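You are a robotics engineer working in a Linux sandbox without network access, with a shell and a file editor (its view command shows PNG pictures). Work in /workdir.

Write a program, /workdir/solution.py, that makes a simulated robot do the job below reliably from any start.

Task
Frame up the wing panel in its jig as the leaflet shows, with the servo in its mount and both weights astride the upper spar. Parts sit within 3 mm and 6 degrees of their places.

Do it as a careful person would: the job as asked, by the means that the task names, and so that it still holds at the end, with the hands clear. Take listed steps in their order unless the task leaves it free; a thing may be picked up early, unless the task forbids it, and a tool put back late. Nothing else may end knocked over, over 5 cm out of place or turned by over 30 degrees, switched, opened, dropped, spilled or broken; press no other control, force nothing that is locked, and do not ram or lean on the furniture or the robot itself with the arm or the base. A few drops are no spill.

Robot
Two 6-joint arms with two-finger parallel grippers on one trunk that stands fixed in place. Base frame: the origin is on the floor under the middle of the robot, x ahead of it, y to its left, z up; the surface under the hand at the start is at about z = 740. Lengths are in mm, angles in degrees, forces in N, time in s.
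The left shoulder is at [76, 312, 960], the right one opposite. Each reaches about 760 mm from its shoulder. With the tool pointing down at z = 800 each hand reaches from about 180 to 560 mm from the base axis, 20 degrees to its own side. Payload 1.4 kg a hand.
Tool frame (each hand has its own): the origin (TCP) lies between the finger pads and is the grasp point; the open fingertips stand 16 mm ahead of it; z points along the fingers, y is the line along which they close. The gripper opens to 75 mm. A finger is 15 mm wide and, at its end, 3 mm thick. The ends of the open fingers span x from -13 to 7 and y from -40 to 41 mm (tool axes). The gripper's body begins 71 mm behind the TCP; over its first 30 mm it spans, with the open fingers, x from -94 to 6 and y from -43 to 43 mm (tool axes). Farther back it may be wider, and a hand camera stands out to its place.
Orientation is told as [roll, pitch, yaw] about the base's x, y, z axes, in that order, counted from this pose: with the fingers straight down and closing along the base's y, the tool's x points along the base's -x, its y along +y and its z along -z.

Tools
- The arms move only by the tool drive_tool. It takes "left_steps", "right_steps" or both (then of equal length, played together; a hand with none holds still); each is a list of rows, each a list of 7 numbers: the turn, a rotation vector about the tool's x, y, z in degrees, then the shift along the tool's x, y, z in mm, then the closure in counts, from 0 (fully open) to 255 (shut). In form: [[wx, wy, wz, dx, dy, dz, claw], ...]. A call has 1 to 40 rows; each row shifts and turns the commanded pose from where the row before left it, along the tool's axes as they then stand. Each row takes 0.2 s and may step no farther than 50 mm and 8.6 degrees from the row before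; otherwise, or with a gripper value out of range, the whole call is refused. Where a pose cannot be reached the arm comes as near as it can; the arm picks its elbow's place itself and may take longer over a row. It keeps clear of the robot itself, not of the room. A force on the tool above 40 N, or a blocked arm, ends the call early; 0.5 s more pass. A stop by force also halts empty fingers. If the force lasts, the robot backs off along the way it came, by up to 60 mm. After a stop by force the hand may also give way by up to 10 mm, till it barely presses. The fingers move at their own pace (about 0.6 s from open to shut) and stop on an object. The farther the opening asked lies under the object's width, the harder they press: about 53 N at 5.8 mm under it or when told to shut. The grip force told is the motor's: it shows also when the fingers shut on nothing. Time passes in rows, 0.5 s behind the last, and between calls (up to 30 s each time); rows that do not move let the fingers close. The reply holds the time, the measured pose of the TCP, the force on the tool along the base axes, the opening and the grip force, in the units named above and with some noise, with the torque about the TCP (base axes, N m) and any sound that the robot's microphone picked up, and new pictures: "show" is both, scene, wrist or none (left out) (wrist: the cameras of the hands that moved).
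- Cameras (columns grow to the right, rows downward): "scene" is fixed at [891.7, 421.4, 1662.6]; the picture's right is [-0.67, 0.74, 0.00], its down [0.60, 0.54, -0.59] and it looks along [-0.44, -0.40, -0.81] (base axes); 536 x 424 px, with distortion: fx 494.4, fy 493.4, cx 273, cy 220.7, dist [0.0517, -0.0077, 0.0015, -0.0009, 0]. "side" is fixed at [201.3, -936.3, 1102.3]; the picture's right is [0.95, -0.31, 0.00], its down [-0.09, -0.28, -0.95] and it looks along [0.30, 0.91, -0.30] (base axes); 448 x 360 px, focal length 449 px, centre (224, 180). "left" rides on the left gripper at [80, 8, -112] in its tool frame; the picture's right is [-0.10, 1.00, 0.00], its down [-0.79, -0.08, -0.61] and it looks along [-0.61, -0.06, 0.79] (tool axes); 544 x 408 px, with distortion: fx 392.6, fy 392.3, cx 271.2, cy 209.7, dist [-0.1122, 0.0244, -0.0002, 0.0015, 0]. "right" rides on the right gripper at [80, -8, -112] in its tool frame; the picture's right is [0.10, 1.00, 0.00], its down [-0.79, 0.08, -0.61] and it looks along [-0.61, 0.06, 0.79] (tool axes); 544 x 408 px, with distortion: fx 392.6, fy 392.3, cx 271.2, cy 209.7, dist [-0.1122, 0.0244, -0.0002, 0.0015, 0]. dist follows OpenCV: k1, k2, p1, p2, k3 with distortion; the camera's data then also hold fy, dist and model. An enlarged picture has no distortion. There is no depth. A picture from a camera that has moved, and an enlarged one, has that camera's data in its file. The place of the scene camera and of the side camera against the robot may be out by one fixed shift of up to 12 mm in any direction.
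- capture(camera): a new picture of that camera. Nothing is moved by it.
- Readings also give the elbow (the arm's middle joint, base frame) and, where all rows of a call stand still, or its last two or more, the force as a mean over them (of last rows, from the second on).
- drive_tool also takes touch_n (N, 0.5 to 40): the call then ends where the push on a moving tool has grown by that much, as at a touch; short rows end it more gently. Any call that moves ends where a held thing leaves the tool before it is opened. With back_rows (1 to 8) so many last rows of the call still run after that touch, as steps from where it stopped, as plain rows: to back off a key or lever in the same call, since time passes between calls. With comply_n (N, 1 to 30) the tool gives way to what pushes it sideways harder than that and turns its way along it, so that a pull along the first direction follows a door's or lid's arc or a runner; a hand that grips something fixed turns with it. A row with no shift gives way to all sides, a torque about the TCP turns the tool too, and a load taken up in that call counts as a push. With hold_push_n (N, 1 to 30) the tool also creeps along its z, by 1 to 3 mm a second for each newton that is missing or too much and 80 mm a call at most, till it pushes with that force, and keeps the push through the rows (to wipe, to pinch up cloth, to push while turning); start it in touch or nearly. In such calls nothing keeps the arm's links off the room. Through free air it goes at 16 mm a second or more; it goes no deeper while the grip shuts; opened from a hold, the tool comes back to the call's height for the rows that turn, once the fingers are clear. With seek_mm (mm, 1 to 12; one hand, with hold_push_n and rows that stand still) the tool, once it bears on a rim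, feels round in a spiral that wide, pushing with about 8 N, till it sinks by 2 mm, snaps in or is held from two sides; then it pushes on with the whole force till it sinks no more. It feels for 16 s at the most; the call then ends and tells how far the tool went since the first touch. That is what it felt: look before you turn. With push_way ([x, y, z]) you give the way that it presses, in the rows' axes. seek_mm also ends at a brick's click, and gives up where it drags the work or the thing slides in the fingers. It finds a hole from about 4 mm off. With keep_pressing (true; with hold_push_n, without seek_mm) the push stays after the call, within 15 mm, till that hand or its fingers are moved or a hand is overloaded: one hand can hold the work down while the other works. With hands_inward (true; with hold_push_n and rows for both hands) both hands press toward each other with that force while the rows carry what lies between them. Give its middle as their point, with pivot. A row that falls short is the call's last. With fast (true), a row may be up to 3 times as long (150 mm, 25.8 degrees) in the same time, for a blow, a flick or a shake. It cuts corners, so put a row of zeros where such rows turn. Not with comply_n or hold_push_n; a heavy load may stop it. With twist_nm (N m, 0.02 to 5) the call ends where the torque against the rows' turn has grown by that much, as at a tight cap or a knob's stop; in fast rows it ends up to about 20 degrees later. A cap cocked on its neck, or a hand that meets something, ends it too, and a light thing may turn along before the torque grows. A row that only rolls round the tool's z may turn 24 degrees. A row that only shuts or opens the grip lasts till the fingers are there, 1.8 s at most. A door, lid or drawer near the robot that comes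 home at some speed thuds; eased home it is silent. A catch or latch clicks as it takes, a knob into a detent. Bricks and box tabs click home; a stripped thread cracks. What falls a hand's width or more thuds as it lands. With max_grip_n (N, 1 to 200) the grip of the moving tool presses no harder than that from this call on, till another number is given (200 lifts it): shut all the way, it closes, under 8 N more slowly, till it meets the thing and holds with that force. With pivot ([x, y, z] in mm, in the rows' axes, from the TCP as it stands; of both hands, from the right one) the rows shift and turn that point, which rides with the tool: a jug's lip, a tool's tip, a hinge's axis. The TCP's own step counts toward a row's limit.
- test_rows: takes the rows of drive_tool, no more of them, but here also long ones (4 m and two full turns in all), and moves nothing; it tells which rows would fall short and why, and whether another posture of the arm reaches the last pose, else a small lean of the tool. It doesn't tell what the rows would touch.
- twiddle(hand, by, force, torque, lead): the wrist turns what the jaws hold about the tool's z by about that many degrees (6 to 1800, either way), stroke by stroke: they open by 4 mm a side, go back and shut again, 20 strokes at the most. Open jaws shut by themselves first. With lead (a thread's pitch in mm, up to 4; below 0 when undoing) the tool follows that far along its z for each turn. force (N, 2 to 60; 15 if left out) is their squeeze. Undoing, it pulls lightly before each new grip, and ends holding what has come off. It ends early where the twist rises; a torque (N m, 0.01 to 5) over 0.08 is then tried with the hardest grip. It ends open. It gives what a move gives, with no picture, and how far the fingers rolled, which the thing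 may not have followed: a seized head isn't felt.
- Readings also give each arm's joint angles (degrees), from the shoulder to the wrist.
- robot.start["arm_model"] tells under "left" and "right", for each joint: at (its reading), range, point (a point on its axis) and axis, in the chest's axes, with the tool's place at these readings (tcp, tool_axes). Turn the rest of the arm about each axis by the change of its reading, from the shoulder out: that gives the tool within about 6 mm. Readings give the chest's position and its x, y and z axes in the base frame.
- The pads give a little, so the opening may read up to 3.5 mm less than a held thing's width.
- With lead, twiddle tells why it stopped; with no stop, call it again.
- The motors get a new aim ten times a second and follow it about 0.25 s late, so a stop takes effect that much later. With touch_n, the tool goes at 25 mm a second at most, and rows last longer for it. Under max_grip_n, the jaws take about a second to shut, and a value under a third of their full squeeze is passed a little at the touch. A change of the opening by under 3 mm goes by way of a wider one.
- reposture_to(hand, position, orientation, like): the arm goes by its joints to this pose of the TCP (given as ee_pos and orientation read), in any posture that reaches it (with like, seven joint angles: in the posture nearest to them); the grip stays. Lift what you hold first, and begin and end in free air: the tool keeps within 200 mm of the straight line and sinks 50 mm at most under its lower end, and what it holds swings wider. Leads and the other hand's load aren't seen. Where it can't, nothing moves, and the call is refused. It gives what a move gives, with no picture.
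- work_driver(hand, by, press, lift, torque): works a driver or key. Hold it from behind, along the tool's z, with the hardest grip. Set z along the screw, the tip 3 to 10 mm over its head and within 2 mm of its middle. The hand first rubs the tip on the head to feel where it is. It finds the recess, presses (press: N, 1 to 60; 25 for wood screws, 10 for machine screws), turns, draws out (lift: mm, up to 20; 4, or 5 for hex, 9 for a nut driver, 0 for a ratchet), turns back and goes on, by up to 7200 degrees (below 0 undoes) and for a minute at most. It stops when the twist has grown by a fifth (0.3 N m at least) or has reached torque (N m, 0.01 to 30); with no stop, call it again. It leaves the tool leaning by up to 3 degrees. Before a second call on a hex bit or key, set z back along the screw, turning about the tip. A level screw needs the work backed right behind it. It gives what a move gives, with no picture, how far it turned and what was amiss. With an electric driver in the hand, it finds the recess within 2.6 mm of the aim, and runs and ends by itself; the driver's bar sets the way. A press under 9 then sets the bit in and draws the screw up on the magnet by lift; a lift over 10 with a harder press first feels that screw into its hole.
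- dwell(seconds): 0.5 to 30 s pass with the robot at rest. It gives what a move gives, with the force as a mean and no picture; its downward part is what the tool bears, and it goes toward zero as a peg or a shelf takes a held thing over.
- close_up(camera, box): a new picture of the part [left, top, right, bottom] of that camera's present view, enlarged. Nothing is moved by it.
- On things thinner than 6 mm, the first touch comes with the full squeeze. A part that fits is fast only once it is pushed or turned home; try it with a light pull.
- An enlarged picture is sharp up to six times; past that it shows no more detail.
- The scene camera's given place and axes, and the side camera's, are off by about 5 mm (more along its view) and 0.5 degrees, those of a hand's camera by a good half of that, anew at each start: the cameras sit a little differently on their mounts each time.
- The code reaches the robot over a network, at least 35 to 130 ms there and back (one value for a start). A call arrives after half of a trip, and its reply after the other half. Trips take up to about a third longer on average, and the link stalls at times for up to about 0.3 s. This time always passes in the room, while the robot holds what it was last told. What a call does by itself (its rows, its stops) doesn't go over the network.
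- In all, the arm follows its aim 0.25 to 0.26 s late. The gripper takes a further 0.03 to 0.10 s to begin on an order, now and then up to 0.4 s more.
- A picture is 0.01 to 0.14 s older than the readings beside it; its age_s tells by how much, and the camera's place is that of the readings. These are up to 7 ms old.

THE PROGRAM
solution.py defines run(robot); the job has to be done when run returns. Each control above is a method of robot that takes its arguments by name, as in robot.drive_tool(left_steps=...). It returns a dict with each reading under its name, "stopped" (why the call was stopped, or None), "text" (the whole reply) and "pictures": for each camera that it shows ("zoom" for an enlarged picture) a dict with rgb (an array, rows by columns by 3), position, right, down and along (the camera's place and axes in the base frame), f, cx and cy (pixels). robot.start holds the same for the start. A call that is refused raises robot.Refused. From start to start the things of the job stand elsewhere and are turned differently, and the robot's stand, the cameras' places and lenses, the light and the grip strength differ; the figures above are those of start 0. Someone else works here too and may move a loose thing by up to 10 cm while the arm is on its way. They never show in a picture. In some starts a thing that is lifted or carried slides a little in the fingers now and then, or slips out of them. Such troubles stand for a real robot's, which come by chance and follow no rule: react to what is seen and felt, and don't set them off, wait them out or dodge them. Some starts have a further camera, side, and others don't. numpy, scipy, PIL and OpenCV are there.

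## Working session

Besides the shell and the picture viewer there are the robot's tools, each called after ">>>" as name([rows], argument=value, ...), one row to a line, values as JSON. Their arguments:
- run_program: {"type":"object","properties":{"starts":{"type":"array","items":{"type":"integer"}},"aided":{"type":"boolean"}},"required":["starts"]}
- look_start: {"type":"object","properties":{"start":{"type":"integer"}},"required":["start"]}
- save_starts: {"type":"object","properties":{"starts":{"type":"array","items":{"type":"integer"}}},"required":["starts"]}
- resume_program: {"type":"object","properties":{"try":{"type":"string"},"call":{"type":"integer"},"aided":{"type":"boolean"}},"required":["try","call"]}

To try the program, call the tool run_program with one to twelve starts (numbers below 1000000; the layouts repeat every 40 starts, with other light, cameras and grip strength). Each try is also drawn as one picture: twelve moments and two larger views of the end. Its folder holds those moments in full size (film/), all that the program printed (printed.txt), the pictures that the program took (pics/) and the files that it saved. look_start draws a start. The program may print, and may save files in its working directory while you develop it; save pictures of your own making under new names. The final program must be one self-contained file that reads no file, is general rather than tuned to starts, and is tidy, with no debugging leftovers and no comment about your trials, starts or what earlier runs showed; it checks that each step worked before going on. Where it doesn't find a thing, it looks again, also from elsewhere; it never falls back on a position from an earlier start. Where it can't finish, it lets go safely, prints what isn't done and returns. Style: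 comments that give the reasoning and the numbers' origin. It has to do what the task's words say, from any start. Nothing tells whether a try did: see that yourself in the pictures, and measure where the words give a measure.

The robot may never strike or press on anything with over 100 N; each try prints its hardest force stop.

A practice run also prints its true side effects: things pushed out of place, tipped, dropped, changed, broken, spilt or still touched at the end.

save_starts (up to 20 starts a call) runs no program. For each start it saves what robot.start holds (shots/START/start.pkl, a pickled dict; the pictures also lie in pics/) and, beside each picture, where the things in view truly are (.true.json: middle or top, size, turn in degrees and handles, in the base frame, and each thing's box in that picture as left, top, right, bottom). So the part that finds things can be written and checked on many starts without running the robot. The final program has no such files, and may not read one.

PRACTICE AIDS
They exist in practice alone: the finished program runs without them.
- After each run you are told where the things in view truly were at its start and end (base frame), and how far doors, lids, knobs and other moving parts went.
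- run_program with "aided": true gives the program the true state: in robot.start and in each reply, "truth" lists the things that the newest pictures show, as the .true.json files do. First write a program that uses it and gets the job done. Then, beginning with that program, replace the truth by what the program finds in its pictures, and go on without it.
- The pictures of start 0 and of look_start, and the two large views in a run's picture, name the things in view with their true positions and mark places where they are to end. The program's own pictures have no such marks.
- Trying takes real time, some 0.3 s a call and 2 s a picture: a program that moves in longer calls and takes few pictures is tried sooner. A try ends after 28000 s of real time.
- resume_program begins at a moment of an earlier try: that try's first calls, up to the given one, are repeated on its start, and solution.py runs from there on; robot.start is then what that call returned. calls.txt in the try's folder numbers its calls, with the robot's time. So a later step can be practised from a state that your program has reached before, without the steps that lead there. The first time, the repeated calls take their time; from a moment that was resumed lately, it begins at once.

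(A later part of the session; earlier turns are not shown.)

```bash
cd /workdir && cat src/60_cell.py
```

```text
# ======================================================================================
# The work cell: what lies where, and looking at it with the hands' cameras.
# ======================================================================================

class Thing:
    """A part.  Its pose T is in the jig's frame, in the tool's while a hand holds it, and None while it is lost."""

    def __init__(self, kind, T=None):
        self.kind, self.T = kind, T
        self.holder, self.placed, self.last_seen, self.hints, self.sought = None, False, None, [], False

    def where(self):
        return self.T if self.holder is None else self.holder.tool() @ self.T

    def middle(self):
        return apply(self.where(), self.kind.middle)

    def square(self):
        """The pads square a held part up and centre it; it can only slide and turn between them."""
        nominal = self.holder.move.grasp.tool @ FINGERTIP
        slid = to_twist(inv(nominal) @ inv(self.T) @ FINGERTIP) * (0, 1, 0, 1, 0, 1)
        self.T = FINGERTIP @ inv(nominal @ from_twist(slid))

    def lose(self, *hints):
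        """Forgets the pose; hints are poses in which the part may well be found."""
        self.last_seen, self.hints = self.middle(), list(hints)
        if self.holder is not None:
            self.holder.load = None
        self.T, self.holder, self.placed, self.sought = None, None, False, False


class Shot:
    """A hand camera's picture, with the camera's pose in the jig's frame and that pose's covariance."""

    def __init__(self, arm, zoom=1., toward=(0., 0.)):
        height, width = arm.lens['rgb'].shape[:2]
        half = np.array([width, height]) / 2 / zoom
        middle = np.clip(np.array(toward) * arm.lens['f'] + (arm.lens['cx'], arm.lens['cy']),
                         half, (width, height) - half)
        frame = np.r_[middle - half, middle + half].round().astype(int).tolist()
        self.arm, self.view = arm, View(arm.robot.close_up(camera=arm.side, box=frame)['pictures']['zoom'])
        arm.q = arm.chain.solve(self.view.told @ inv(arm.mount), arm.q)[0]
        self.refresh()

    def refresh(self):
        calibration = self.arm.calibration
        self.T, self.H = calibration.camera(self.arm.side, self.arm.chain, self.arm.mount, self.arm.q)
        self.cov = self.H @ calibration.cov @ self.H.T

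    def pixels(self, points):
        return self.view.project(apply(inv(self.T), points))

    def ground(self, pixels, z):
        """Where the rays through pixels meet the level z."""
        rays = self.view.rays(pixels) @ self.T[:3, :3].T
        return self.T[:3, 3] + rays * (z - self.T[2, 3]) / np.minimum(rays[..., 2:], -.05)


class Relief:
    """The height of solids round a point, as drawn from far above at two pixels a millimetre."""

    def __init__(self, things, middle):
        far = 1e5
        view = View(dict(rgb=np.zeros((720, 720, 3)), f=2 * far, cx=360, cy=360, position=(*middle[:2], far),
                         right=(1, 0, 0), down=(0, -1, 0), along=(0, 0, -1)))
        nearness = Drawing(view, [(solid, inv(view.told) @ T) for solid, T in things], -UP).nearness
        self.middle = np.array(middle[:2])
        self.grown = {0: np.maximum(far - 1 / np.maximum(nearness, .5 / far), TABLE_Z).astype(np.float32)}

    def under(self, points, margin=0.):
        """The greatest height within the margin round each point; with a negative margin, the least."""
        if margin not in self.grown:
            size = int(4 * abs(margin)) + 1
            self.grown[margin] = (cv2.dilate if margin > 0 else cv2.erode)(self.grown[0], np.ones((size, size)))
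        cells = np.clip((points[..., :2] - self.middle) * (2, -2) + 360.5, 0, 719).astype(int)
        return self.grown[margin][cells[..., 1], cells[..., 0]]

    def clearance(self, points, margin=0.):
        return (points[..., 2] - self.under(points, margin)).min(-1)

    def settled(self, kind, T):
        """A part's pose after it has been rocked, by 3 mm at its ends at most, to where it lies lowest."""
        def dropped(P):
            return shifted(P, -UP * self.clearance(apply(P, kind.surface), -1))

        middle, corners = apply(T, kind.middle), apply(T, kind.corners)
        axes = np.array([long_axis(corners), np.cross(UP, long_axis(corners))])
        per_mm = axes / np.maximum(np.ptp(corners @ axes[::-1].T, axis=0) / 2, 18)[:, None]
        for step in 1.2, .9, .5, .25, .15:
            T = min((swung(T, middle, way @ per_mm * step) for way in product((0, -1, 1), repeat=2)),
                    key=lambda P: apply(dropped(P), kind.middle)[2])
        return dropped(T)

    def slides(self, points, ray):
        """The shifts along a downward ray that lay points on the relief, shortest first.

        There are two where it is unsure whether the points meet a step or pass it.
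        """
        shifts = np.arange(-80, 80, .25)[:, None] * ray / np.linalg.norm(ray)
        on, past = (np.argmax(np.r_[self.clearance(points + shifts[:-1, None], margin) <= 0, True]) for margin in (-1, -6))
        return sorted(shifts[[on, past] if past > on + 24 else [on]], key=np.linalg.norm)


def floored(information, degrees, mm):
    """Information that claims no more than this accuracy."""
    return np.linalg.solve(np.eye(6) + information @ spread(degrees, mm), information)


def likelier(plain, other):
    """Of two sightings the plainer one, unless the other explains clearly more."""
    return other if other.merit() > plain.merit() + 8 + .05 * plain.count else plain


class Cell:
    def __init__(self, robot):
        self.calibration = Calibration()
        self.arms = self.left, self.right = [Arm(robot, side, self.calibration) for side in ('left', 'right')]
        self.things = []

    def other(self, arm):
        return self.left if arm is self.right else self.right

    def take_turn(self, arm):
        """The arms work one at a time, and the idle one looks on."""
        if not self.other(arm).parked:
            self.other(arm).park()
            self.look(self.other(arm), 1.8, (0, 0, 0))      # its close-ups need a good first guess
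        return arm

    def lying(self, without=None):
        return [(t.kind.solid, t.T) for t in self.things if t.T is not None and not t.holder and t is not without]

    def relief(self, middle, without=None):
        return Relief([(JIG, np.eye(4)), (MAT, np.eye(4))] + self.lying(without), middle)

    def depth(self, thing, T):
        """How far a part at some pose lies under the tops of other things."""
        return -self.relief(apply(T, thing.kind.middle), thing).clearance(apply(T, thing.kind.surface), -2)

    def backdrop(self, shot, without=None, camera=None):
        """All that is known to be about, but for one thing or the jig, as the camera sees it."""
        into = inv(shot.T if camera is None else camera)
        bench = [(MAT, np.eye(4)), (CHEST, inv(self.calibration.jig))] + [(JIG, np.eye(4))] * (without is not JIG)
        things = [(solid, into @ T) for solid, T in bench + self.lying(without)]
        for arm in self.arms:
            tool = inv(shot.T) @ arm.tool()
            things += [(fingers_solid(arm.opening), tool), (WRIST, tool)]
            if arm.load is not None and arm.load is not without:
                things.append((arm.load.kind.solid, tool @ arm.load.T))
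        return Drawing(shot.view, things, into[:3, 2])

    def learn_from_jig(self, shot):
        """Corrects the calibration by what the picture shows of the jig; False if it shows too little."""
        seen, view = inv(shot.T), shot.view
        cov = carried(shot.T, shot.cov) + spread(.03, .15)
        best = Sighting(seen, cov)
        if np.trace(shot.cov[3:, 3:]) < 12 ** 2:
            best = track(self.backdrop(shot, JIG), JIG, seen, 2 * cov)
        if not best.good(.6, 60):          # too far out for the edges: begin with the blue clips
            red, blue, light = view.hues()
            spots = np.array([patch.mean(0) for patch in blobs((blue - red > .55) & (light > 25), 6)])
            if len(spots) >= 6:
                for T in match_spots(view, spots, CLIPS, seen, 1.5 * cov + carried(shot.T, spread(1, 2))):
                    other = track(self.backdrop(shot, JIG, inv(T)), JIG, T, spread(.7, 1.5))
                    best = max(best, other, key=Sighting.merit) if best.count else other
        if not best.good(.6, 60):
            return False
        information = floored(best.information, .03, .1)
        back = adjoint(inv(best.T))
        self.calibration.update(shot.H, to_twist(seen @ inv(best.T)), back.T @ information @ back)
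        shot.refresh()
        return True

    def learn_from_fingers(self, arm):
        """Finds the open fingers in the hand's own camera, which tells how that camera sits on the hand."""
        shot, seen = Shot(arm, 2., (0, .08)), inv(arm.camera_mount())
        backdrop = Drawing(shot.view, [(WRIST, seen)], shot.T[2, :3])
        best = track(backdrop, fingers_solid(arm.opening, 'black'), seen, spread(.5, 2.5))
        if best.good(.6, 80):
            H, back = np.zeros_like(shot.H), adjoint(inv(best.T))
            H[:, self.calibration.first[arm.side] + Calibration.MOUNT] = np.eye(6)
            self.calibration.update(H, to_twist(seen @ inv(best.T)), back.T @ floored(best.information, 1, .2) @ back)
        return best.good(.6, 80)

    def look(self, arm, zoom=1., toward=None):
        """A picture, enlarged toward a point of the jig's frame if one is given."""
        if toward is not None:
            toward = apply(inv(arm.tool() @ arm.camera_mount()), toward)
        shot = Shot(arm, zoom, (0., 0.) if toward is None else toward[:2] / toward[2])
        shot.sees_jig = self.learn_from_jig(shot)
        if not shot.sees_jig and zoom > 1 and self.look(arm).sees_jig:      # the whole view may show it
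            shot.sees_jig = True
            shot.refresh()
        if not shot.sees_jig:              # away from the postures it has learnt, the calibration is 2 to 4 mm out
            shot.cov = shot.cov + spread(.5, 1.5)
        return shot

    def past_chest(self, camera, point):
        """Whether a camera has a clear view of a point past the robot's chest."""
        eye, target = apply(self.calibration.jig, [camera[:3, 3], point])
        return np.interp(CHEST_TOP, (target[2], eye[2]), (target[0], eye[0])) > CHEST_FRONT + 25

    def vantage(self, point, distance, yaws, lean=-10):
        """An arm, and a pose from which its camera has the point above the fingers; earlier yaws are preferred."""
        options = [(abs(pitch - lean) / 20 + rank / 2 + arm.parked, arm, yaw, pitch) for arm in self.arms
                   for rank, yaw in enumerate(yaws) for pitch in range(-40, 41, 10)]
        for _, arm, yaw, pitch in sorted(options, key=lambda option: option[0]):
            spot = apply(arm.mount, distance * np.array([0, -.26, .965]))
            T = at(*point, yaw=yaw) @ at(pitch=pitch) @ pose(TOOL_DOWN) @ at(*-spot)
            if self.past_chest(T @ arm.mount, point) and arm.headroom(T) > -10 and arm.ease(T) > 4:
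                return arm, T
        raise Unreachable(f'no hand can look at {np.round(point)}')

    def look_at(self, point, distance, zoom=1., yaws=(0, 30, -30, 60, -60, 90, -90), lean=-10):
        arm, T = self.vantage(point, distance, yaws, lean)
        self.take_turn(arm).travel(T, 0)
        return self.look(arm, zoom, point)

    def look_over(self, thing, again=False):
        """A close look at a lying part, from a side that shows its length; again: from another side."""
        if isinstance(thing.kind, Strip):
            across = (heading(thing.T) + 90) % 180 - 90
            return self.look_at(thing.middle(), 275, 1, across + np.array([0, 15, -15, 180]), -25 if again else -10)
        side = 1 if (thing.middle()[1] > 0) != again else -1
        return self.look_at(thing.middle(), 230, 1.4, side * np.array([35, 20, -35, 50, -20]))

    def sight(self, shot, backdrop, kind, T, cov):
        """Tracks a part expected at T in the jig's frame, allowing for the camera's own uncertainty."""
        seen = inv(shot.T) @ T
        sighting = track(backdrop, kind.solid, seen, cov + carried(inv(seen), shot.cov))
        sighting.T = shot.T @ sighting.T
        if kind in (SPRUCE_SPAR, CARBON_SPAR):     # a square bar looks much the same rolled, and rests on a face
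            roll = np.degrees(np.arctan2(sighting.T[2, 0], sighting.T[2, 2]))
            sighting.T = sighting.T @ at(*kind.middle, pitch=roll) @ at(*-kind.middle)
        return sighting

    def rests(self, shot, thing, T):
        """A picture tells a small part's distance poorly, so it is slid along the line of sight until it rests."""
        middle = apply(T, thing.kind.middle)
        slides = self.relief(middle, thing).slides(apply(T, thing.kind.surface), middle - shot.T[:3, 3])
        return [shifted(T, slide) for slide in slides]

    def settle(self, shot, thing, T):
        """The nearest pose in which a part that seems to be at T is at rest.  Ribs stand only in their clips."""
        T = self.rests(shot, thing, T)[0]
        return T if isinstance(thing.kind, Rib) else self.relief(apply(T, thing.kind.middle), thing).settled(thing.kind, T)

    def locate(self, shot, thing, share=.5):
        """Updates a lying part's pose; False if it isn't seen about where it was."""
        kind, backdrop = thing.kind, self.backdrop(shot, thing)
        if isinstance(kind, Block):        # it may have been pushed about, but it cannot hover
            resting = self.relief(thing.middle(), thing).settled(kind, thing.T)
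            resting = resting if gap(resting, thing.T)[0] < 5 else thing.T      # else it is down in a close fit
            pushed = carried(inv(resting) @ at(*thing.middle()), spread([4, 4, 6], [3.5, 3.5, 1]))
            sighting = likelier(*(self.sight(shot, backdrop, kind, resting, cov) for cov in (kind.LYING, pushed)))
        else:
            # A rib seen edge-on tells little of its height, so it is taken to stand as it did if that fits.
            sighting = self.sight(shot, backdrop, kind, thing.T, kind.LYING)
            if not sighting.good(share):
                sighting = likelier(sighting, self.sight(shot, backdrop, kind, thing.T, kind.ASKEW))
        if sighting.good(share):
            thing.T = sighting.T
            if isinstance(kind, Block) and shot.sees_jig:
                rested = self.rests(shot, thing, thing.T)[0]
                thing.T = rested if gap(rested, thing.T)[0] < 5 else thing.T
        return sighting.good(share)

    def locate_at(self, shot, thing, place):
        """Likewise for a part that should be in a place, but may have stayed on its guides."""
        kind, backdrop = thing.kind, self.backdrop(shot, thing)
        sighting = likelier(self.sight(shot, backdrop, kind, place.T, kind.SEATED),
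                            self.sight(shot, backdrop, kind, thing.T, kind.ASKEW))
        if kind is SERVO:                  # it would fit the wrong way round as well
            sighting = likelier(sighting, self.sight(shot, backdrop, kind, place.T @ at(yaw=180), kind.SEATED))
        if sighting.good(.6, 40):
            thing.T = self.settle(shot, thing, sighting.T) if isinstance(kind, Block) and not place.guided else sighting.T
        return sighting.good(.6, 40)

    def look_on(self, arm, thing):
        """The idle hand's picture of a part, enlarged as far as leaves a margin round it."""
        onlooker = self.other(arm)
        eye, middle = (onlooker.tool() @ onlooker.camera_mount())[:3, 3], thing.middle()
        sideways = np.cross(UP, middle - eye) / np.linalg.norm((middle - eye)[:2])
        width = np.ptp(apply(thing.where(), thing.kind.corners) @ sideways)
        return self.look(onlooker, np.clip(1.38 * np.linalg.norm(middle - eye) / max(width + 110, 190), 1.5, 5), middle)

    def sight_load(self, shot, thing, covs, told):
        """Fits the held part and gives the fit's covariance, or None.

        These, and told (what to keep of the correction), are about twists at the fingertips.
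        """
        T, tips = thing.where(), thing.holder.tool() @ FINGERTIP
        backdrop = self.backdrop(shot, thing)
        sighting, *wider = [track(backdrop, thing.kind.solid, inv(shot.T) @ T, carried(inv(T) @ tips, cov))
                            for cov in covs]
        for other in wider:                # it cannot have slid into something solid
            if likelier(sighting, other) is other and self.depth(thing, shot.T @ other.T) < 2.5:
                sighting = other
        if not sighting.good(.5, 15):
            return None
        slip = to_twist(inv(tips) @ shot.T @ sighting.T @ inv(T) @ tips) * told
        thing.T = FINGERTIP @ from_twist(slip) @ inv(FINGERTIP) @ thing.T
        return carried(inv(tips) @ T, sighting.cov)

    def watch_load(self, arm, from_side=True):
        """Updates the pose of the hand and of the part in it.

        The hand's own camera looks along the pads, so it tells how the part lies across them.
        How the part has slid between them shows from the side; a block needs both views for that.
        """
        thing, slide = arm.load, np.array([0, 1, 0, 1, 0, 1])
        both, skew = isinstance(thing.kind, Block) and from_side, thing.kind.SKEW
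        thing.square()
        loose = spread([skew, 3, skew], [2.5, .5, 2.5]) if both else spread([skew, 2, skew], [1.5, .5, 1.5])
        known = self.sight_load(self.look(arm), thing, [loose], 1 if both else 1 - slide)
        if from_side:
            left, slips = 0, ((1.5, 1.2), (8, 5))      # degrees and mm: a small slip and a large one
            if both and known is not None:
                left, slips = known * np.outer(slide, slide), ((.7, .4), (5, 1))
            covs = [spread([.1, degrees, .1], [mm, .15, mm]) + left * wide for (degrees, mm), wide in zip(slips, (1, 9))]
            if self.sight_load(self.look_on(arm, thing), thing, covs, slide) is None and known is None:
                raise Trouble(f'the {thing.kind.name} is not seen in the fingers')

    def find_jig(self):
        """Both hands look at the jig from a few sides, which gives its place and the errors of their joints."""
        calibration = self.calibration
        self.left.park()
        for x, y in (340, -110), (380, -20), (300, -200), (420, -150), (280, 30):
            self.right.travel(inv(calibration.jig) @ at(x, y, 960) @ pose(TOOL_DOWN), 36)
            if self.look(self.right).sees_jig:
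                break
        else:
            raise Trouble('the jig was not found')
        for arm, looks in ((self.right, ((-60, -30, 80, 0), (-30, -50, 80, 70), (-90, -90, 130, -20))),
                           (self.left, ((-100, 150, 120, -15), (-70, 150, 90, -70), (-90, 120, 80, 10)))):
            seen, knows_fingers = 0, False
            for x, y, z, yaw in looks:
                if seen < 2 or not knows_fingers:
                    self.take_turn(arm).travel(at(x, y, z, 0, -15, yaw) @ pose(TOOL_DOWN), 36)
                    knows_fingers = knows_fingers or self.learn_from_fingers(arm)
                    seen += self.look(arm).sees_jig
            if not seen or not knows_fingers:
                raise Trouble(f'the {arm.side} camera could not be matched to the jig and the fingers')
```

```bash
cd /workdir && cat src/65_finding.py src/30_models.py
```

```text
# ======================================================================================
# Finding parts: first in the racks, else by colour anywhere on the bench.
# ======================================================================================

# Points to look at.  The bench's near edge has its own, since the robot's chest may hide it from the others.
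NEAR_SPOTS = ([(-165, y) for y in (110, 330, -110, -330)] + [(-20, 500)]
              + [(-220, y) for y in (0, 150, -150, 300, -300, 450)])
FAR_SPOTS = [(-30, y) for y in (-530, -690, -310, 0, 310)] + [(110, y) for y in (-520, -200, 200, 480)]
# Measured warmth of a rib's top edge, which tells balsa from plywood, and of the whole, which tells brown from orange.
RIB_WARMTHS = {BALSA_RIB: (.1, .38), BROWN_RIB: (.62, .6), ORANGE_RIB: (.7, .88)}
KNOWN_BY = .7                            # the share of its edges that a lost part must show; look-alikes reach .65
RING = np.array([(np.cos(a), np.sin(a), 0) for a in np.arange(12) * 30 * DEG])


def hue_masks(view):
    """Which pixels pass each colour test; the limits lie midway between the paints' measured hues."""
    red, blue, light = view.hues()
    around = cv2.medianBlur(np.clip(light, 0, 255).astype(np.uint8), 2 * int(view.f / 9) + 1)
    glaring = (view.smooth.max(2) > .933 * view.white) & (light > 1.03 * around)
    masks = dict(red=(red > .5) & (blue > -.3), brass=(blue < np.where(glaring, -.04, -.6)) & (red < .45),
                 wood=red - blue > np.where(glaring, .02, .2))
    shadowed = grown(masks['red'] | masks['brass'], 4)
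    masks['dark'] = (light < .55 * np.maximum(around, np.median(light))) & (abs(red) < .2) & (abs(blue) < .25) & ~shadowed
    return masks


def bare(backdrop, hue):
    """The pixels in which nothing known could have this hue."""
    grounds = ('unknown', 'mat') + ('plate', 'blue', 'robot') * (hue != 'dark') + ('balsa', 'spruce') * (hue in ('dark', 'red'))
    return ~grown(~np.isin(backdrop.paint, [PAINT[paint] for paint in grounds]), 2)


def footprint(points):
    """The convex outline of points on a level, anticlockwise."""
    return cv2.convexHull(points[:, :2].astype(np.float32))[:, 0].astype(float)


def encloses(outline, points):
    outward = (np.roll(outline, -1, 0) - outline)[:, ::-1] * (1, -1)
    return (points[:, :2] @ outward.T <= (outline * outward).sum(1)).all(1)


class Patch:
    """Pixels of one hue, as points on the level just over the mat, with their area in mm2."""

    def __init__(self, hue, points, area):
        self.hue, self.points, self.area = hue, points, area
        self.middle, self.axis = points.mean(0), long_axis(points)
        self.slope = np.degrees(np.arctan2(self.axis[1], self.axis[0]))

    def could_be(self, kind, least):
        """least: the share of the part's long, narrow side that must show.  Shadows are longer and thinner than blocks."""
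        short, middling, long = np.sort(kind.size)
        length = np.ptp(self.points @ self.axis)
        return (self.hue == kind.hue and least * short * long < self.area < 5 * middling * long
                and (not isinstance(kind, Block) or length < min(3.5 * long, self.area / least / 8)))


class Finder(Cell):
    def __init__(self, robot):
        super().__init__(robot)
        self.leads = []                    # patches that have not been looked into

    def patches(self, shot, hue, backdrop):
        """The patches of a hue that nothing known explains."""
        coloured, gaps = hue_masks(shot.view)[hue], int(shot.view.f / 150)
        new = grown(~grown(~(coloured & bare(backdrop, hue)), 1), 1)      # without specks and fringes
        joined = new = ~grown(~grown(new, gaps), gaps)
        for _ in range(int(shot.view.f / 30)):     # a part that lies on others stands out only between them
            joined = grown(joined, 1) & (coloured | new)
        found = []
        for pixels in blobs(joined, 30):
            pixels = pixels[encloses(footprint(pixels[new[tuple(pixels.T[::-1])]]), pixels)]
            points = shot.ground(pixels, MAT_Z + 7)
            area = (apply(inv(shot.T), points)[:, 2] ** 3).sum() / shot.view.f ** 2 / (shot.T[2, 3] - MAT_Z - 7)
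            if 50 < area < 20000:
                x, y, _ = points.mean(0)
                if TABLE_X[0] < x < TABLE_X[1] and TABLE_Y[0] < y < TABLE_Y[1]:
                    found.append(Patch(hue, points[::len(points) // 300 + 1], area))
        return found

    def outline_guesses(self, shot, thing, backdrop, near):
        """(score, pose) pairs in which a long part's outline would cover the patch nearest to a point."""
        kind, patches = thing.kind, [patch for patch in self.patches(shot, thing.kind.hue, backdrop) if patch.area > 150]
        if not patches:
            return []
        patch = min(patches, key=lambda patch: np.linalg.norm(patch.points - near, axis=1).min() - patch.area / 50)
        points, area, centre, axis = patch.points, patch.area, patch.middle, patch.axis
        level = np.median(self.relief(centre).under(centre + 16 * RING))
        slope = patch.slope + 90 * isinstance(kind, Strip)
        spots, scored = kind.solid.corners - kind.middle, []
        for rest, yaw in product(kind.RESTS, (slope, slope + 180)[:2 - kind.reversible]):
            R = (at(yaw=yaw) @ rest)[:3, :3]
            middle = shot.ground(shot.pixels(centre), level - (spots @ R[2]).min())
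            outline = footprint(shot.ground(shot.pixels(middle + spots @ R.T), centre[2]))
            size = cv2.contourArea(outline.astype(np.float32))
            along, reach = points @ axis, outline @ axis[:2]
            # A patch may be cut short or joined to another, so the part may lie at either end of it.
            ends = along.min() - reach.min(), along.max() - reach.max()
            for shift in (np.mean(ends), *(ends if abs(ends[0] - ends[1]) > 12 else ())):
                inside = encloses(outline, points - shift * axis).mean() * area
                scored.append((inside / (area + size - inside), pose(R, middle + shift * axis) @ at(*-kind.middle)))
        return scored

    def swept_guesses(self, shot, thing, backdrop, near):
        """(score, pose) pairs for a block near a point, on any of its faces, and leaning where there is a step."""
        kind, rings = thing.kind, self.relief(near).under(near + np.multiply.outer((18, 28, 40), RING))
        heights = rings[np.argmax(np.ptp(rings, axis=1) > 6)]
        downhill = -(heights - heights.mean()) @ RING
        axis = np.cross(UP, downhill) / max(np.linalg.norm(downhill), 1e-9)
        leans = (0, 13, 26, 39) if np.ptp(heights) > 6 else (0,)
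        middle = shot.ground(shot.pixels(near), np.median(heights) + kind.size.min() / 2)
        poses = [inv(shot.T) @ pose(turn(axis * lean * DEG), middle) @ at(yaw=yaw) @ rest @ at(*-kind.middle)
                 for rest in kind.RESTS for lean in leans for yaw in range(0, 360 // (1 + kind.reversible), 10)]
        coloured = hue_masks(shot.view)[kind.hue] & bare(backdrop, kind.hue)
        return [(score, shot.T @ T) for score, T in sweep(backdrop, kind.solid, poses, coloured)]

    def guesses(self, shot, thing, backdrop, near):
        """The best few resting poses that differ from each other."""
        kind, distinct = thing.kind, []
        scored = (self.swept_guesses if isinstance(kind, Block) else self.outline_guesses)(shot, thing, backdrop, near)
        for _, T in sorted(scored, key=lambda item: -item[0]):
            if len(distinct) < kind.GUESSES and all(kind.differ(T, other, 8, 20) for other in distinct):
                distinct.append(T)
        rested = [T for guess in distinct for T in self.rests(shot, thing, guess)]
        return rested if isinstance(kind, Block) else [self.sloped(shot, thing, T) for T in rested]

    def sloped(self, shot, thing, T):
        """A long part with one end let down as far as it will go."""
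        middle, points = apply(T, thing.kind.middle), apply(T, thing.kind.surface)
        relief, across = self.relief(middle), np.cross(UP, long_axis(points))
        T = max((swung(T, middle, across * slope * DEG) for slope in np.arange(-12, 12.1, .5)),
                key=lambda P: relief.clearance(apply(P, thing.kind.surface), -1))
        return self.rests(shot, thing, T)[0]

    @staticmethod
    def fills(shot, backdrop, kind, T):
        """Any pair of edges may fit a strip, so an unexplained colour must lie between them and end there."""
        drawing = Drawing(shot.view, [(kind.solid, inv(shot.T) @ T)], backdrop.up, backdrop)
        coloured, ground, light = hue_masks(shot.view)[kind.hue], bare(backdrop, kind.hue), shot.view.smooth.mean(2)
        inside = drawing.face >= drawing.first
        around = grown(inside, 7) & ~grown(inside, 3) & ground
        if isinstance(kind, Block):        # its shape tells enough, and gloss and shadows hide its hue
            return (inside & ground & coloured).sum() > .12 * inside.sum() and (around & coloured).sum() < .6 * around.sum()
        if ((inside & ground & coloured).sum() <= max(.3 * (inside & ground).sum(), .12 * inside.sum())
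                or (around & coloured).sum() >= .3 * around.sum()):
            return False
        # A wooden floor beyond the bench has the hue of balsa, but lies in the shade.
        expected = np.exp(drawing.looks[drawing.face[inside], 1].mean()) * np.percentile(light[around], 75)
        return np.median(light[inside]) > .45 * expected

    def candidates(self, shot, thing, backdrop, near):
        """The poses near a point in which the part fits this picture fairly."""
        kind, found = thing.kind, []
        cov = carried(at(*kind.middle), kind.GUESSED)
        for T in self.guesses(shot, thing, backdrop, near):
            sighting = self.sight(shot, backdrop, kind, T, cov)
            if sighting.good(.4):
                sighting = self.sight(shot, backdrop, kind, self.rests(shot, thing, sighting.T)[0], cov / 9)
                if self.fills(shot, backdrop, kind, sighting.T):
                    found.append(self.rests(shot, thing, sighting.T)[0])
        return found

    def identify(self, looks, thing, poses):
        """Of some poses, the sighting that fits some (shot, backdrop) pairs best, and whether that is beyond doubt."""
        kind, rated = thing.kind, []
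        for T in poses:
            sightings = [self.sight(*look, kind, T, carried(at(*kind.middle), kind.GUESSED / 9)) for look in looks]
            shot, best = max(zip(looks, sightings), key=lambda pair: pair[1].merit(2))
            rated.append((sum(sighting.merit(2) for sighting in sightings), best, shot[0]))
        merit, best, shot = max(rated, key=lambda item: item[0], default=(0, None, None))
        if best is None or not best.good(.6, 60):
            return Sighting(None, None), False
        rival = max([other[0] for other in rated if kind.differ(best.T, other[1].T, np.inf, 45)], default=0)
        best.T = self.settle(shot, thing, best.T)
        return best, best.good(.8) and merit - rival > .25 * best.count

    def look_into(self, kind, point, slope, T, side):
        """A close look at a patch with its long axis at some heading, or at the part if its pose T is roughly known."""
        if not isinstance(kind, Strip):
            yaws = (0, 30, -30, 60, -60, 90, -90) if side == 0 else np.array([75, 100, 50, -75, -100]) * (-1) ** side
            return self.look_at(point, 220, 2.2 if isinstance(kind, Block) else 1.3, yaws, (-10, -10, -10, 25)[side])
        if side in (1, 2) and T is not None:       # which way round a strip lies shows best in its end
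            end = (-1) ** side
            yaw = (heading(T) - 90 * end + 180) % 360 - 180
            return self.look_at(apply(T, (0, 150 * end, 4)), 200, 2.2, yaw + np.array([0, 20, -20, 40, -40]), -20)
        yaws = slope % 180 - 90 + np.array([0, 180, -180, 20, -20] if side % 2 == 0 else [180, -180, 30, -30])
        return self.look_at(point, 300, 1, yaws, -10 if side < 2 else -35)

    def inspect(self, thing, lead):
        """Looks closely at a patch, and from further sides while it is unsure how the part lies."""
        point, looks, poses, best = lead.middle, [], [], Sighting(None, None)
        for side in range(4):
            try:
                shot = self.look_into(thing.kind, point, lead.slope, best.T, side)
            except Unreachable:
                continue
            looks.append((shot, self.backdrop(shot)))
            poses += self.candidates(shot, thing, looks[-1][1], point)
            best, sure = self.identify(looks, thing, poses)
            if best.T is not None:
                aimed, point = point, apply(best.T, thing.kind.middle)
                if sure and np.linalg.norm((point - aimed)[:2]) < 40:
                    break
            elif len(looks) > 1 and not poses:
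                break
        thing.T = best.T if best.good(KNOWN_BY) else None
        return thing.T is not None

    def survey(self, x, y, lean):
        """Notes the unexplained patches round a point."""
        shot = self.look_at((x, y, MAT_Z), 380, lean=lean)
        backdrop = self.backdrop(shot)
        for hue in sorted({thing.kind.hue for thing in self.things if thing.T is None}):
            self.leads += self.patches(shot, hue, backdrop)

    def follow_leads(self, thing, least):
        """Looks into the patches that could be the part, largest first."""
        kind = thing.kind
        for lead in sorted((lead for lead in self.leads if lead.could_be(kind, least)), key=lambda lead: -lead.area):
            if lead in self.leads:
                others = [other for other in self.leads if other is not lead]
                self.leads = [other for other in others if other.hue != kind.hue or np.linalg.norm(other.middle - lead.middle) > 25]
                if self.inspect(thing, lead):
                    if lead.area > 2.3 * np.sort(kind.size)[1:].prod():      # two weights side by side
                        self.leads.append(lead)
                    return

    def follow_hint(self, thing):
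        thing.T, seen = thing.hints.pop(), False
        try:
            seen = self.locate(self.look_over(thing), thing, KNOWN_BY)
        finally:
            thing.T = thing.T if seen else None

    def find(self, thing):
        """Searches the bench, beginning where the part was last seen, and then once more from other angles."""
        spots = NEAR_SPOTS + FAR_SPOTS if isinstance(thing.kind, Block) else FAR_SPOTS + NEAR_SPOTS
        if thing.last_seen is not None:
            x, y, _ = thing.last_seen
            spots = ([(max(x + ahead, -220), y) for ahead in (20, -70, 110)]
                     + sorted(spots, key=lambda spot: abs(spot[1] - y)))
            self.leads = []
        tries = [(self.follow_hint, thing)] * len(thing.hints) + [(self.follow_leads, thing, .6)]
        for aside, lean in (0, 0), (-70, -30):
            for x, y in spots:
                tries += [(self.survey, x, y + aside, lean), (self.follow_leads, thing, .6)]
            tries += [(self.follow_leads, thing, .15)]
        thing.sought = True
        for action, *arguments in tries:
            if thing.T is None:
                try:
                    action(*arguments)
                except Trouble as trouble:
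                    print(trouble)
        return thing.T is not None

    def warmths(self, shot, rib):
        """How warm a rib in the rack looks, along its top edge and all over; None if it is not seen there."""
        red, blue, light = shot.view.hues()
        backdrop = self.backdrop(shot, rib)
        drawing = Drawing(shot.view, [(rib.kind.solid, inv(shot.T) @ rib.T)], backdrop.up, backdrop)
        x, own = np.r_[-72:-62:3, -49:-33:3, 40:72:4], drawing.face >= drawing.first      # x: between the notches
        pixels = shot.pixels(apply(rib.T, np.c_[x, 0 * x, rib_height(x)])).round()
        column, row = np.clip(pixels, 0, np.array(own.shape[::-1]) - 1).astype(int).T
        top = row[own[row, column]], column[own[row, column]]
        if len(top[0]) >= 10:
            warmths = np.median((red - blue)[top]), np.median((red - blue)[own])
            if warmths[0] > .2 or np.median(light[top]) > 1.2 * np.median(light[drawing.paint == PAINT['mat']]):
                return warmths

    def stock_ribs(self):
        """Shares the kit's kinds out among the ribs in their rack, as their colours fit best."""
        ribs, found = [Thing(BALSA_RIB, at(RACK_X, y, MAT_Z)) for y in RACK_SLOTS], {}
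        self.things = ribs
        for yaws in (-25, 0, 25), (25, 45, 0), (-50, -70):
            unseen = [rib for rib in ribs if found.get(rib) is None]
            if unseen:
                shot = self.look_at((20, np.mean([rib.T[1, 3] for rib in unseen]), 0), 270, yaws=yaws)
                found.update({rib: self.warmths(shot, rib) for rib in unseen})
        self.things = [rib for rib in ribs if found[rib] is not None]
        kinds = [kind for kind in RIB_WARMTHS for _ in range(KIT[kind])]
        misfits = [[np.linalg.norm(np.subtract(found[rib], RIB_WARMTHS[kind])) ** 2 for kind in kinds]
                   for rib in self.things]
        for rib, kind in zip(*linear_sum_assignment(np.reshape(misfits, (-1, len(kinds))))):
            self.things[rib].kind = kinds[kind]

    def stock_strips(self):
        """Tries each kind of strip on each lane of their rack; lanes that seem empty get a look from another angle."""
        empty = list(LANES)
        for lean in -10, -40:
            if empty:
                shot = self.look_at((-120, np.mean(empty), 0), 270, lean=lean)
                backdrop = self.backdrop(shot)
                for y in list(empty):
                    tries = [(self.sight(shot, backdrop, kind, at(LANE_X, y, LANE_Z, yaw=90), kind.LYING), kind)
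                             for kind in KIT if isinstance(kind, Strip)
                             and sum(thing.kind is kind for thing in self.things) < KIT[kind]]
                    sighting, kind = max(tries, key=lambda item: item[0].share * item[0].good())
                    if sighting.good():
                        self.things.append(Thing(kind, sighting.T))
                        empty.remove(y)

    def take_stock(self):
        self.stock_ribs()
        self.stock_strips()
        for kind, count in KIT.items():
            self.things += [Thing(kind) for _ in range(count - sum(thing.kind is kind for thing in self.things))]

# ======================================================================================
# Models, measured from close-ups.  The jig's frame has its origin on the plate under the
# middle of the fifth rib, x along the chord toward the trailing edge, y toward the root.
# Each part is drawn as it lies in the finished panel, with its origin on its underside.
# ======================================================================================

SLOTS = 152 - 38. * np.arange(9)         # y of the nine ribs, from the root
SPAR_X, CARBON_X = -25., (-55., 32.)
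MAT_Z, TABLE_Z = -14., -26.
TABLE_X, TABLE_Y = (-240., 175.), (-680., 640.)      # up to the leaflet, and to the wall at the root end
RACK_X, RACK_SLOTS = 35., 201 + 28. * np.arange(9)     # the rack for ribs, on the mat beyond the root
LANE_X, LANE_Z, LANES = -35., -2., (-222., -259., -296., -333., -370., -414.)      # the rack for strips
HALF_SPAN, FENCE_TOP = 156., 26.


def clip(middle, inner, height):
    """The outlines of a clip's two jaws; their chamfers take a part that is up to 1.6 mm off."""
    jaw = (inner, 0), (inner + 5, 0), (inner + 5, height), (inner + 1.2, height), (inner, height - 2.5)
    return [[(middle + s * across, z) for across, z in jaw] for s in (-1, 1)]


def rib_clips(y, paint):
    return [prism(jaw, 0, x - 6, x + 6, paint) for jaw in clip(y, 2.4, 7.6) for x in (-43, 55)]


def jig_solid():
    """The jig and the two racks that are fixed beside it."""
    pieces = [box((-102, 122), (-175, 175), (MAT_Z, 0), 'plate'), box((-90, 110), (164.7, 172), (0, .1), 'red')]
    pieces += [jaw for y in SLOTS for jaw in rib_clips(y, 'blue')]
    pieces += [prism(jaw, 1, y - 6, y + 6, 'blue') for jaw in clip(SPAR_X, 4.4, 5.5) for y in (133, -95)]
    for s in (-1, 1):
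        pieces += [box(x, (95 * s - 12, 95 * s + 12), (0, 6), 'blue') for x in ((-93.8, -87.8), (101.8, 107.8))]
        fence = (156.8, 0), (164.7, 0), (164.7, FENCE_TOP), (158.9, FENCE_TOP), (156.8, 19)
        pieces.append(prism([(s * y, z) for y, z in fence], 0, -90, 110, 'spruce'))
        pieces.append(box((LANE_X + 100 * s - 6, LANE_X + 100 * s + 6), (-434, -205), (MAT_Z, LANE_Z), 'spruce'))
    pieces += [moved(jaw, at(RACK_X, 0, MAT_Z)) for y in RACK_SLOTS for jaw in rib_clips(y, 'spruce')]
    return union(pieces)


def mat_solid():
    mat = box((-200, 130), (-440, 450), (TABLE_Z, MAT_Z), 'brown')
    mat.paints[1] = PAINT['mat']
    return mat


RIB_TOP = np.array([(-75, 12.8), (-67, 18.7), (-58.4, 21.7), (-51.6, 24.3), (-40, 27.1), (-29.4, 27.6),
                    (-20.6, 27.6), (-5, 27), (15, 23.7), (28.6, 20.4), (35.4, 18.8), (75, 7.8)])
NOTCH_FLOORS = {CARBON_X[0]: 17.2, SPAR_X: 20., CARBON_X[1]: 13.7}
RECESS_X, RECESS_FLOOR = 5., 18.         # the orange ribs' seat for the mount


def rib_height(x):
    return np.interp(x, *RIB_TOP.T)


def rib_solid(paint):
    """Every notch is 0.8 mm wider than what goes into it."""
    cuts = [(x, 4.4 if x == SPAR_X else 3.4, floor) for x, floor in NOTCH_FLOORS.items()]
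    cuts += [(RECESS_X, 16.4, RECESS_FLOOR)] * (paint == 'orange')
    pieces = [[(x, z)] for x, z in RIB_TOP if all(abs(x - middle) > half + .1 for middle, half, _ in cuts)]
    for middle, half, floor in cuts:
        a, b = middle - half, middle + half
        pieces.append([(a, rib_height(a)), (a, floor), (b, floor), (b, rib_height(b))])
    under = [(75, 0), (SPAR_X + 4.4, 0), (SPAR_X + 4.4, 8.3), (SPAR_X - 4.4, 8.3), (SPAR_X - 4.4, 0), (-75, 0)]
    return prism(sum(sorted(pieces), []) + under, 1, -2, 2, paint)


def mount_solid():
    """A flange 32 x 42 x 3 on a body 32 x 33 x 8, with a hole 12.8 x 23.8."""
    side = [(-16.5, 0), (16.5, 0), (16.5, 8), (21, 8), (21, 11), (-21, 11), (-21, 8), (-16.5, 8)]
    end = [(11.9, 0), (16.5, 0), (16.5, 8), (21, 8), (21, 11), (11.9, 11)]
    return union([prism(side, 0, *x, 'red') for x in ((-16, -6.4), (6.4, 16))]
                 + [prism([(s * y, z) for y, z in end], 0, -6.4, 6.4, 'red') for s in (-1, 1)])


def servo_solid():
    """Body, two tabs, the label, and the hub toward -y with its white horn."""
    hub = [(5.5 * np.cos(a), 5.5 * np.sin(a) - 5.7) for a in np.arange(12) * 30 * DEG]
    return union([box((-6, 6), (-11.5, 11.5), (0, 22.3), 'black'), prism(hub, 2, 22.3, 25.5, 'black'),
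                  box((-2, 2), (-8.1, 7.1), (25.5, 26.8), 'white'),
                  box((-6.05, -6), (-9.2, 9.2), (4, 10), 'spruce')]
                 + [box((-6, 6), y, (15.3, 16.8), 'black') for y in ((-16, -11.5), (11.5, 16))])


def weight_solid():
    """The chamfers of its groove look darker than the faces beside them."""
    side = (4.6, 10), (4.6, 1.6), (6.2, 0), (18, 0), (18, 26)
    weight = prism([*side, *[(-x, z) for x, z in side[::-1]]], 1, -13, 13, 'brass')
    weight.paints[abs(weight.normals[:, 0] * weight.normals[:, 2]) > .1] = PAINT['bevel']
    return weight


def fingers_solid(opening, paint='robot'):
    """The two fingers in the tool's frame: z, x from and to, and thickness, from the tip back."""
    rings = (16, -8, 5, 2.9), (-15.5, -29.5, 8.5, 6.1), (-57, -47, 9, 23)
    return union([loft([[(x, s * (opening / 2 + y), z) for x, y in ((b, 0), (b, t), (a, .8 * t), (a, 0))]
                        for z, a, b, t in rings], paint) for s in (-1, 1)])


JIG, MAT = jig_solid(), mat_solid()
CLIPS = np.array([(x, y + s, 5) for y in SLOTS for x in (-43, 55) for s in (-5, 5)]
                 + [(SPAR_X + s, y, 4) for y in (133, -95) for s in (-7, 7)]
                 + [(x, y, 4) for x in (-91, 105) for y in (-95, 95)])      # middles of the blue pieces
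CHEST_FRONT, CHEST_TOP = 157., 867.      # the plate that bears the shoulders (base frame), as test_rows bounds it
CHEST = box((-100, CHEST_FRONT + 8), (-465, 465), (800, CHEST_TOP), 'robot')
WRIST = union([box((-50, 12), (-72, 72), (-100, -56), 'robot'), box((-105, -50), (-50, 50), (-100, -62), 'robot'),
               box((-80, -8), (-36, 36), (-270, -100), 'robot')])
FINGERTIP = at(-1.5, 0, 16)              # the middle of the fingers' ends in the tool's frame
FINGER_POINTS = fingers_solid(1e-3).edge_points(1.5)
BODY_POINTS = union([WRIST, box((70, 106), (-22, 22), (-141, -105), 'robot')]).edge_points(25)     # with the camera
HAND_OUTLINE = np.vstack([fingers_solid(50).corners, BODY_POINTS])
```

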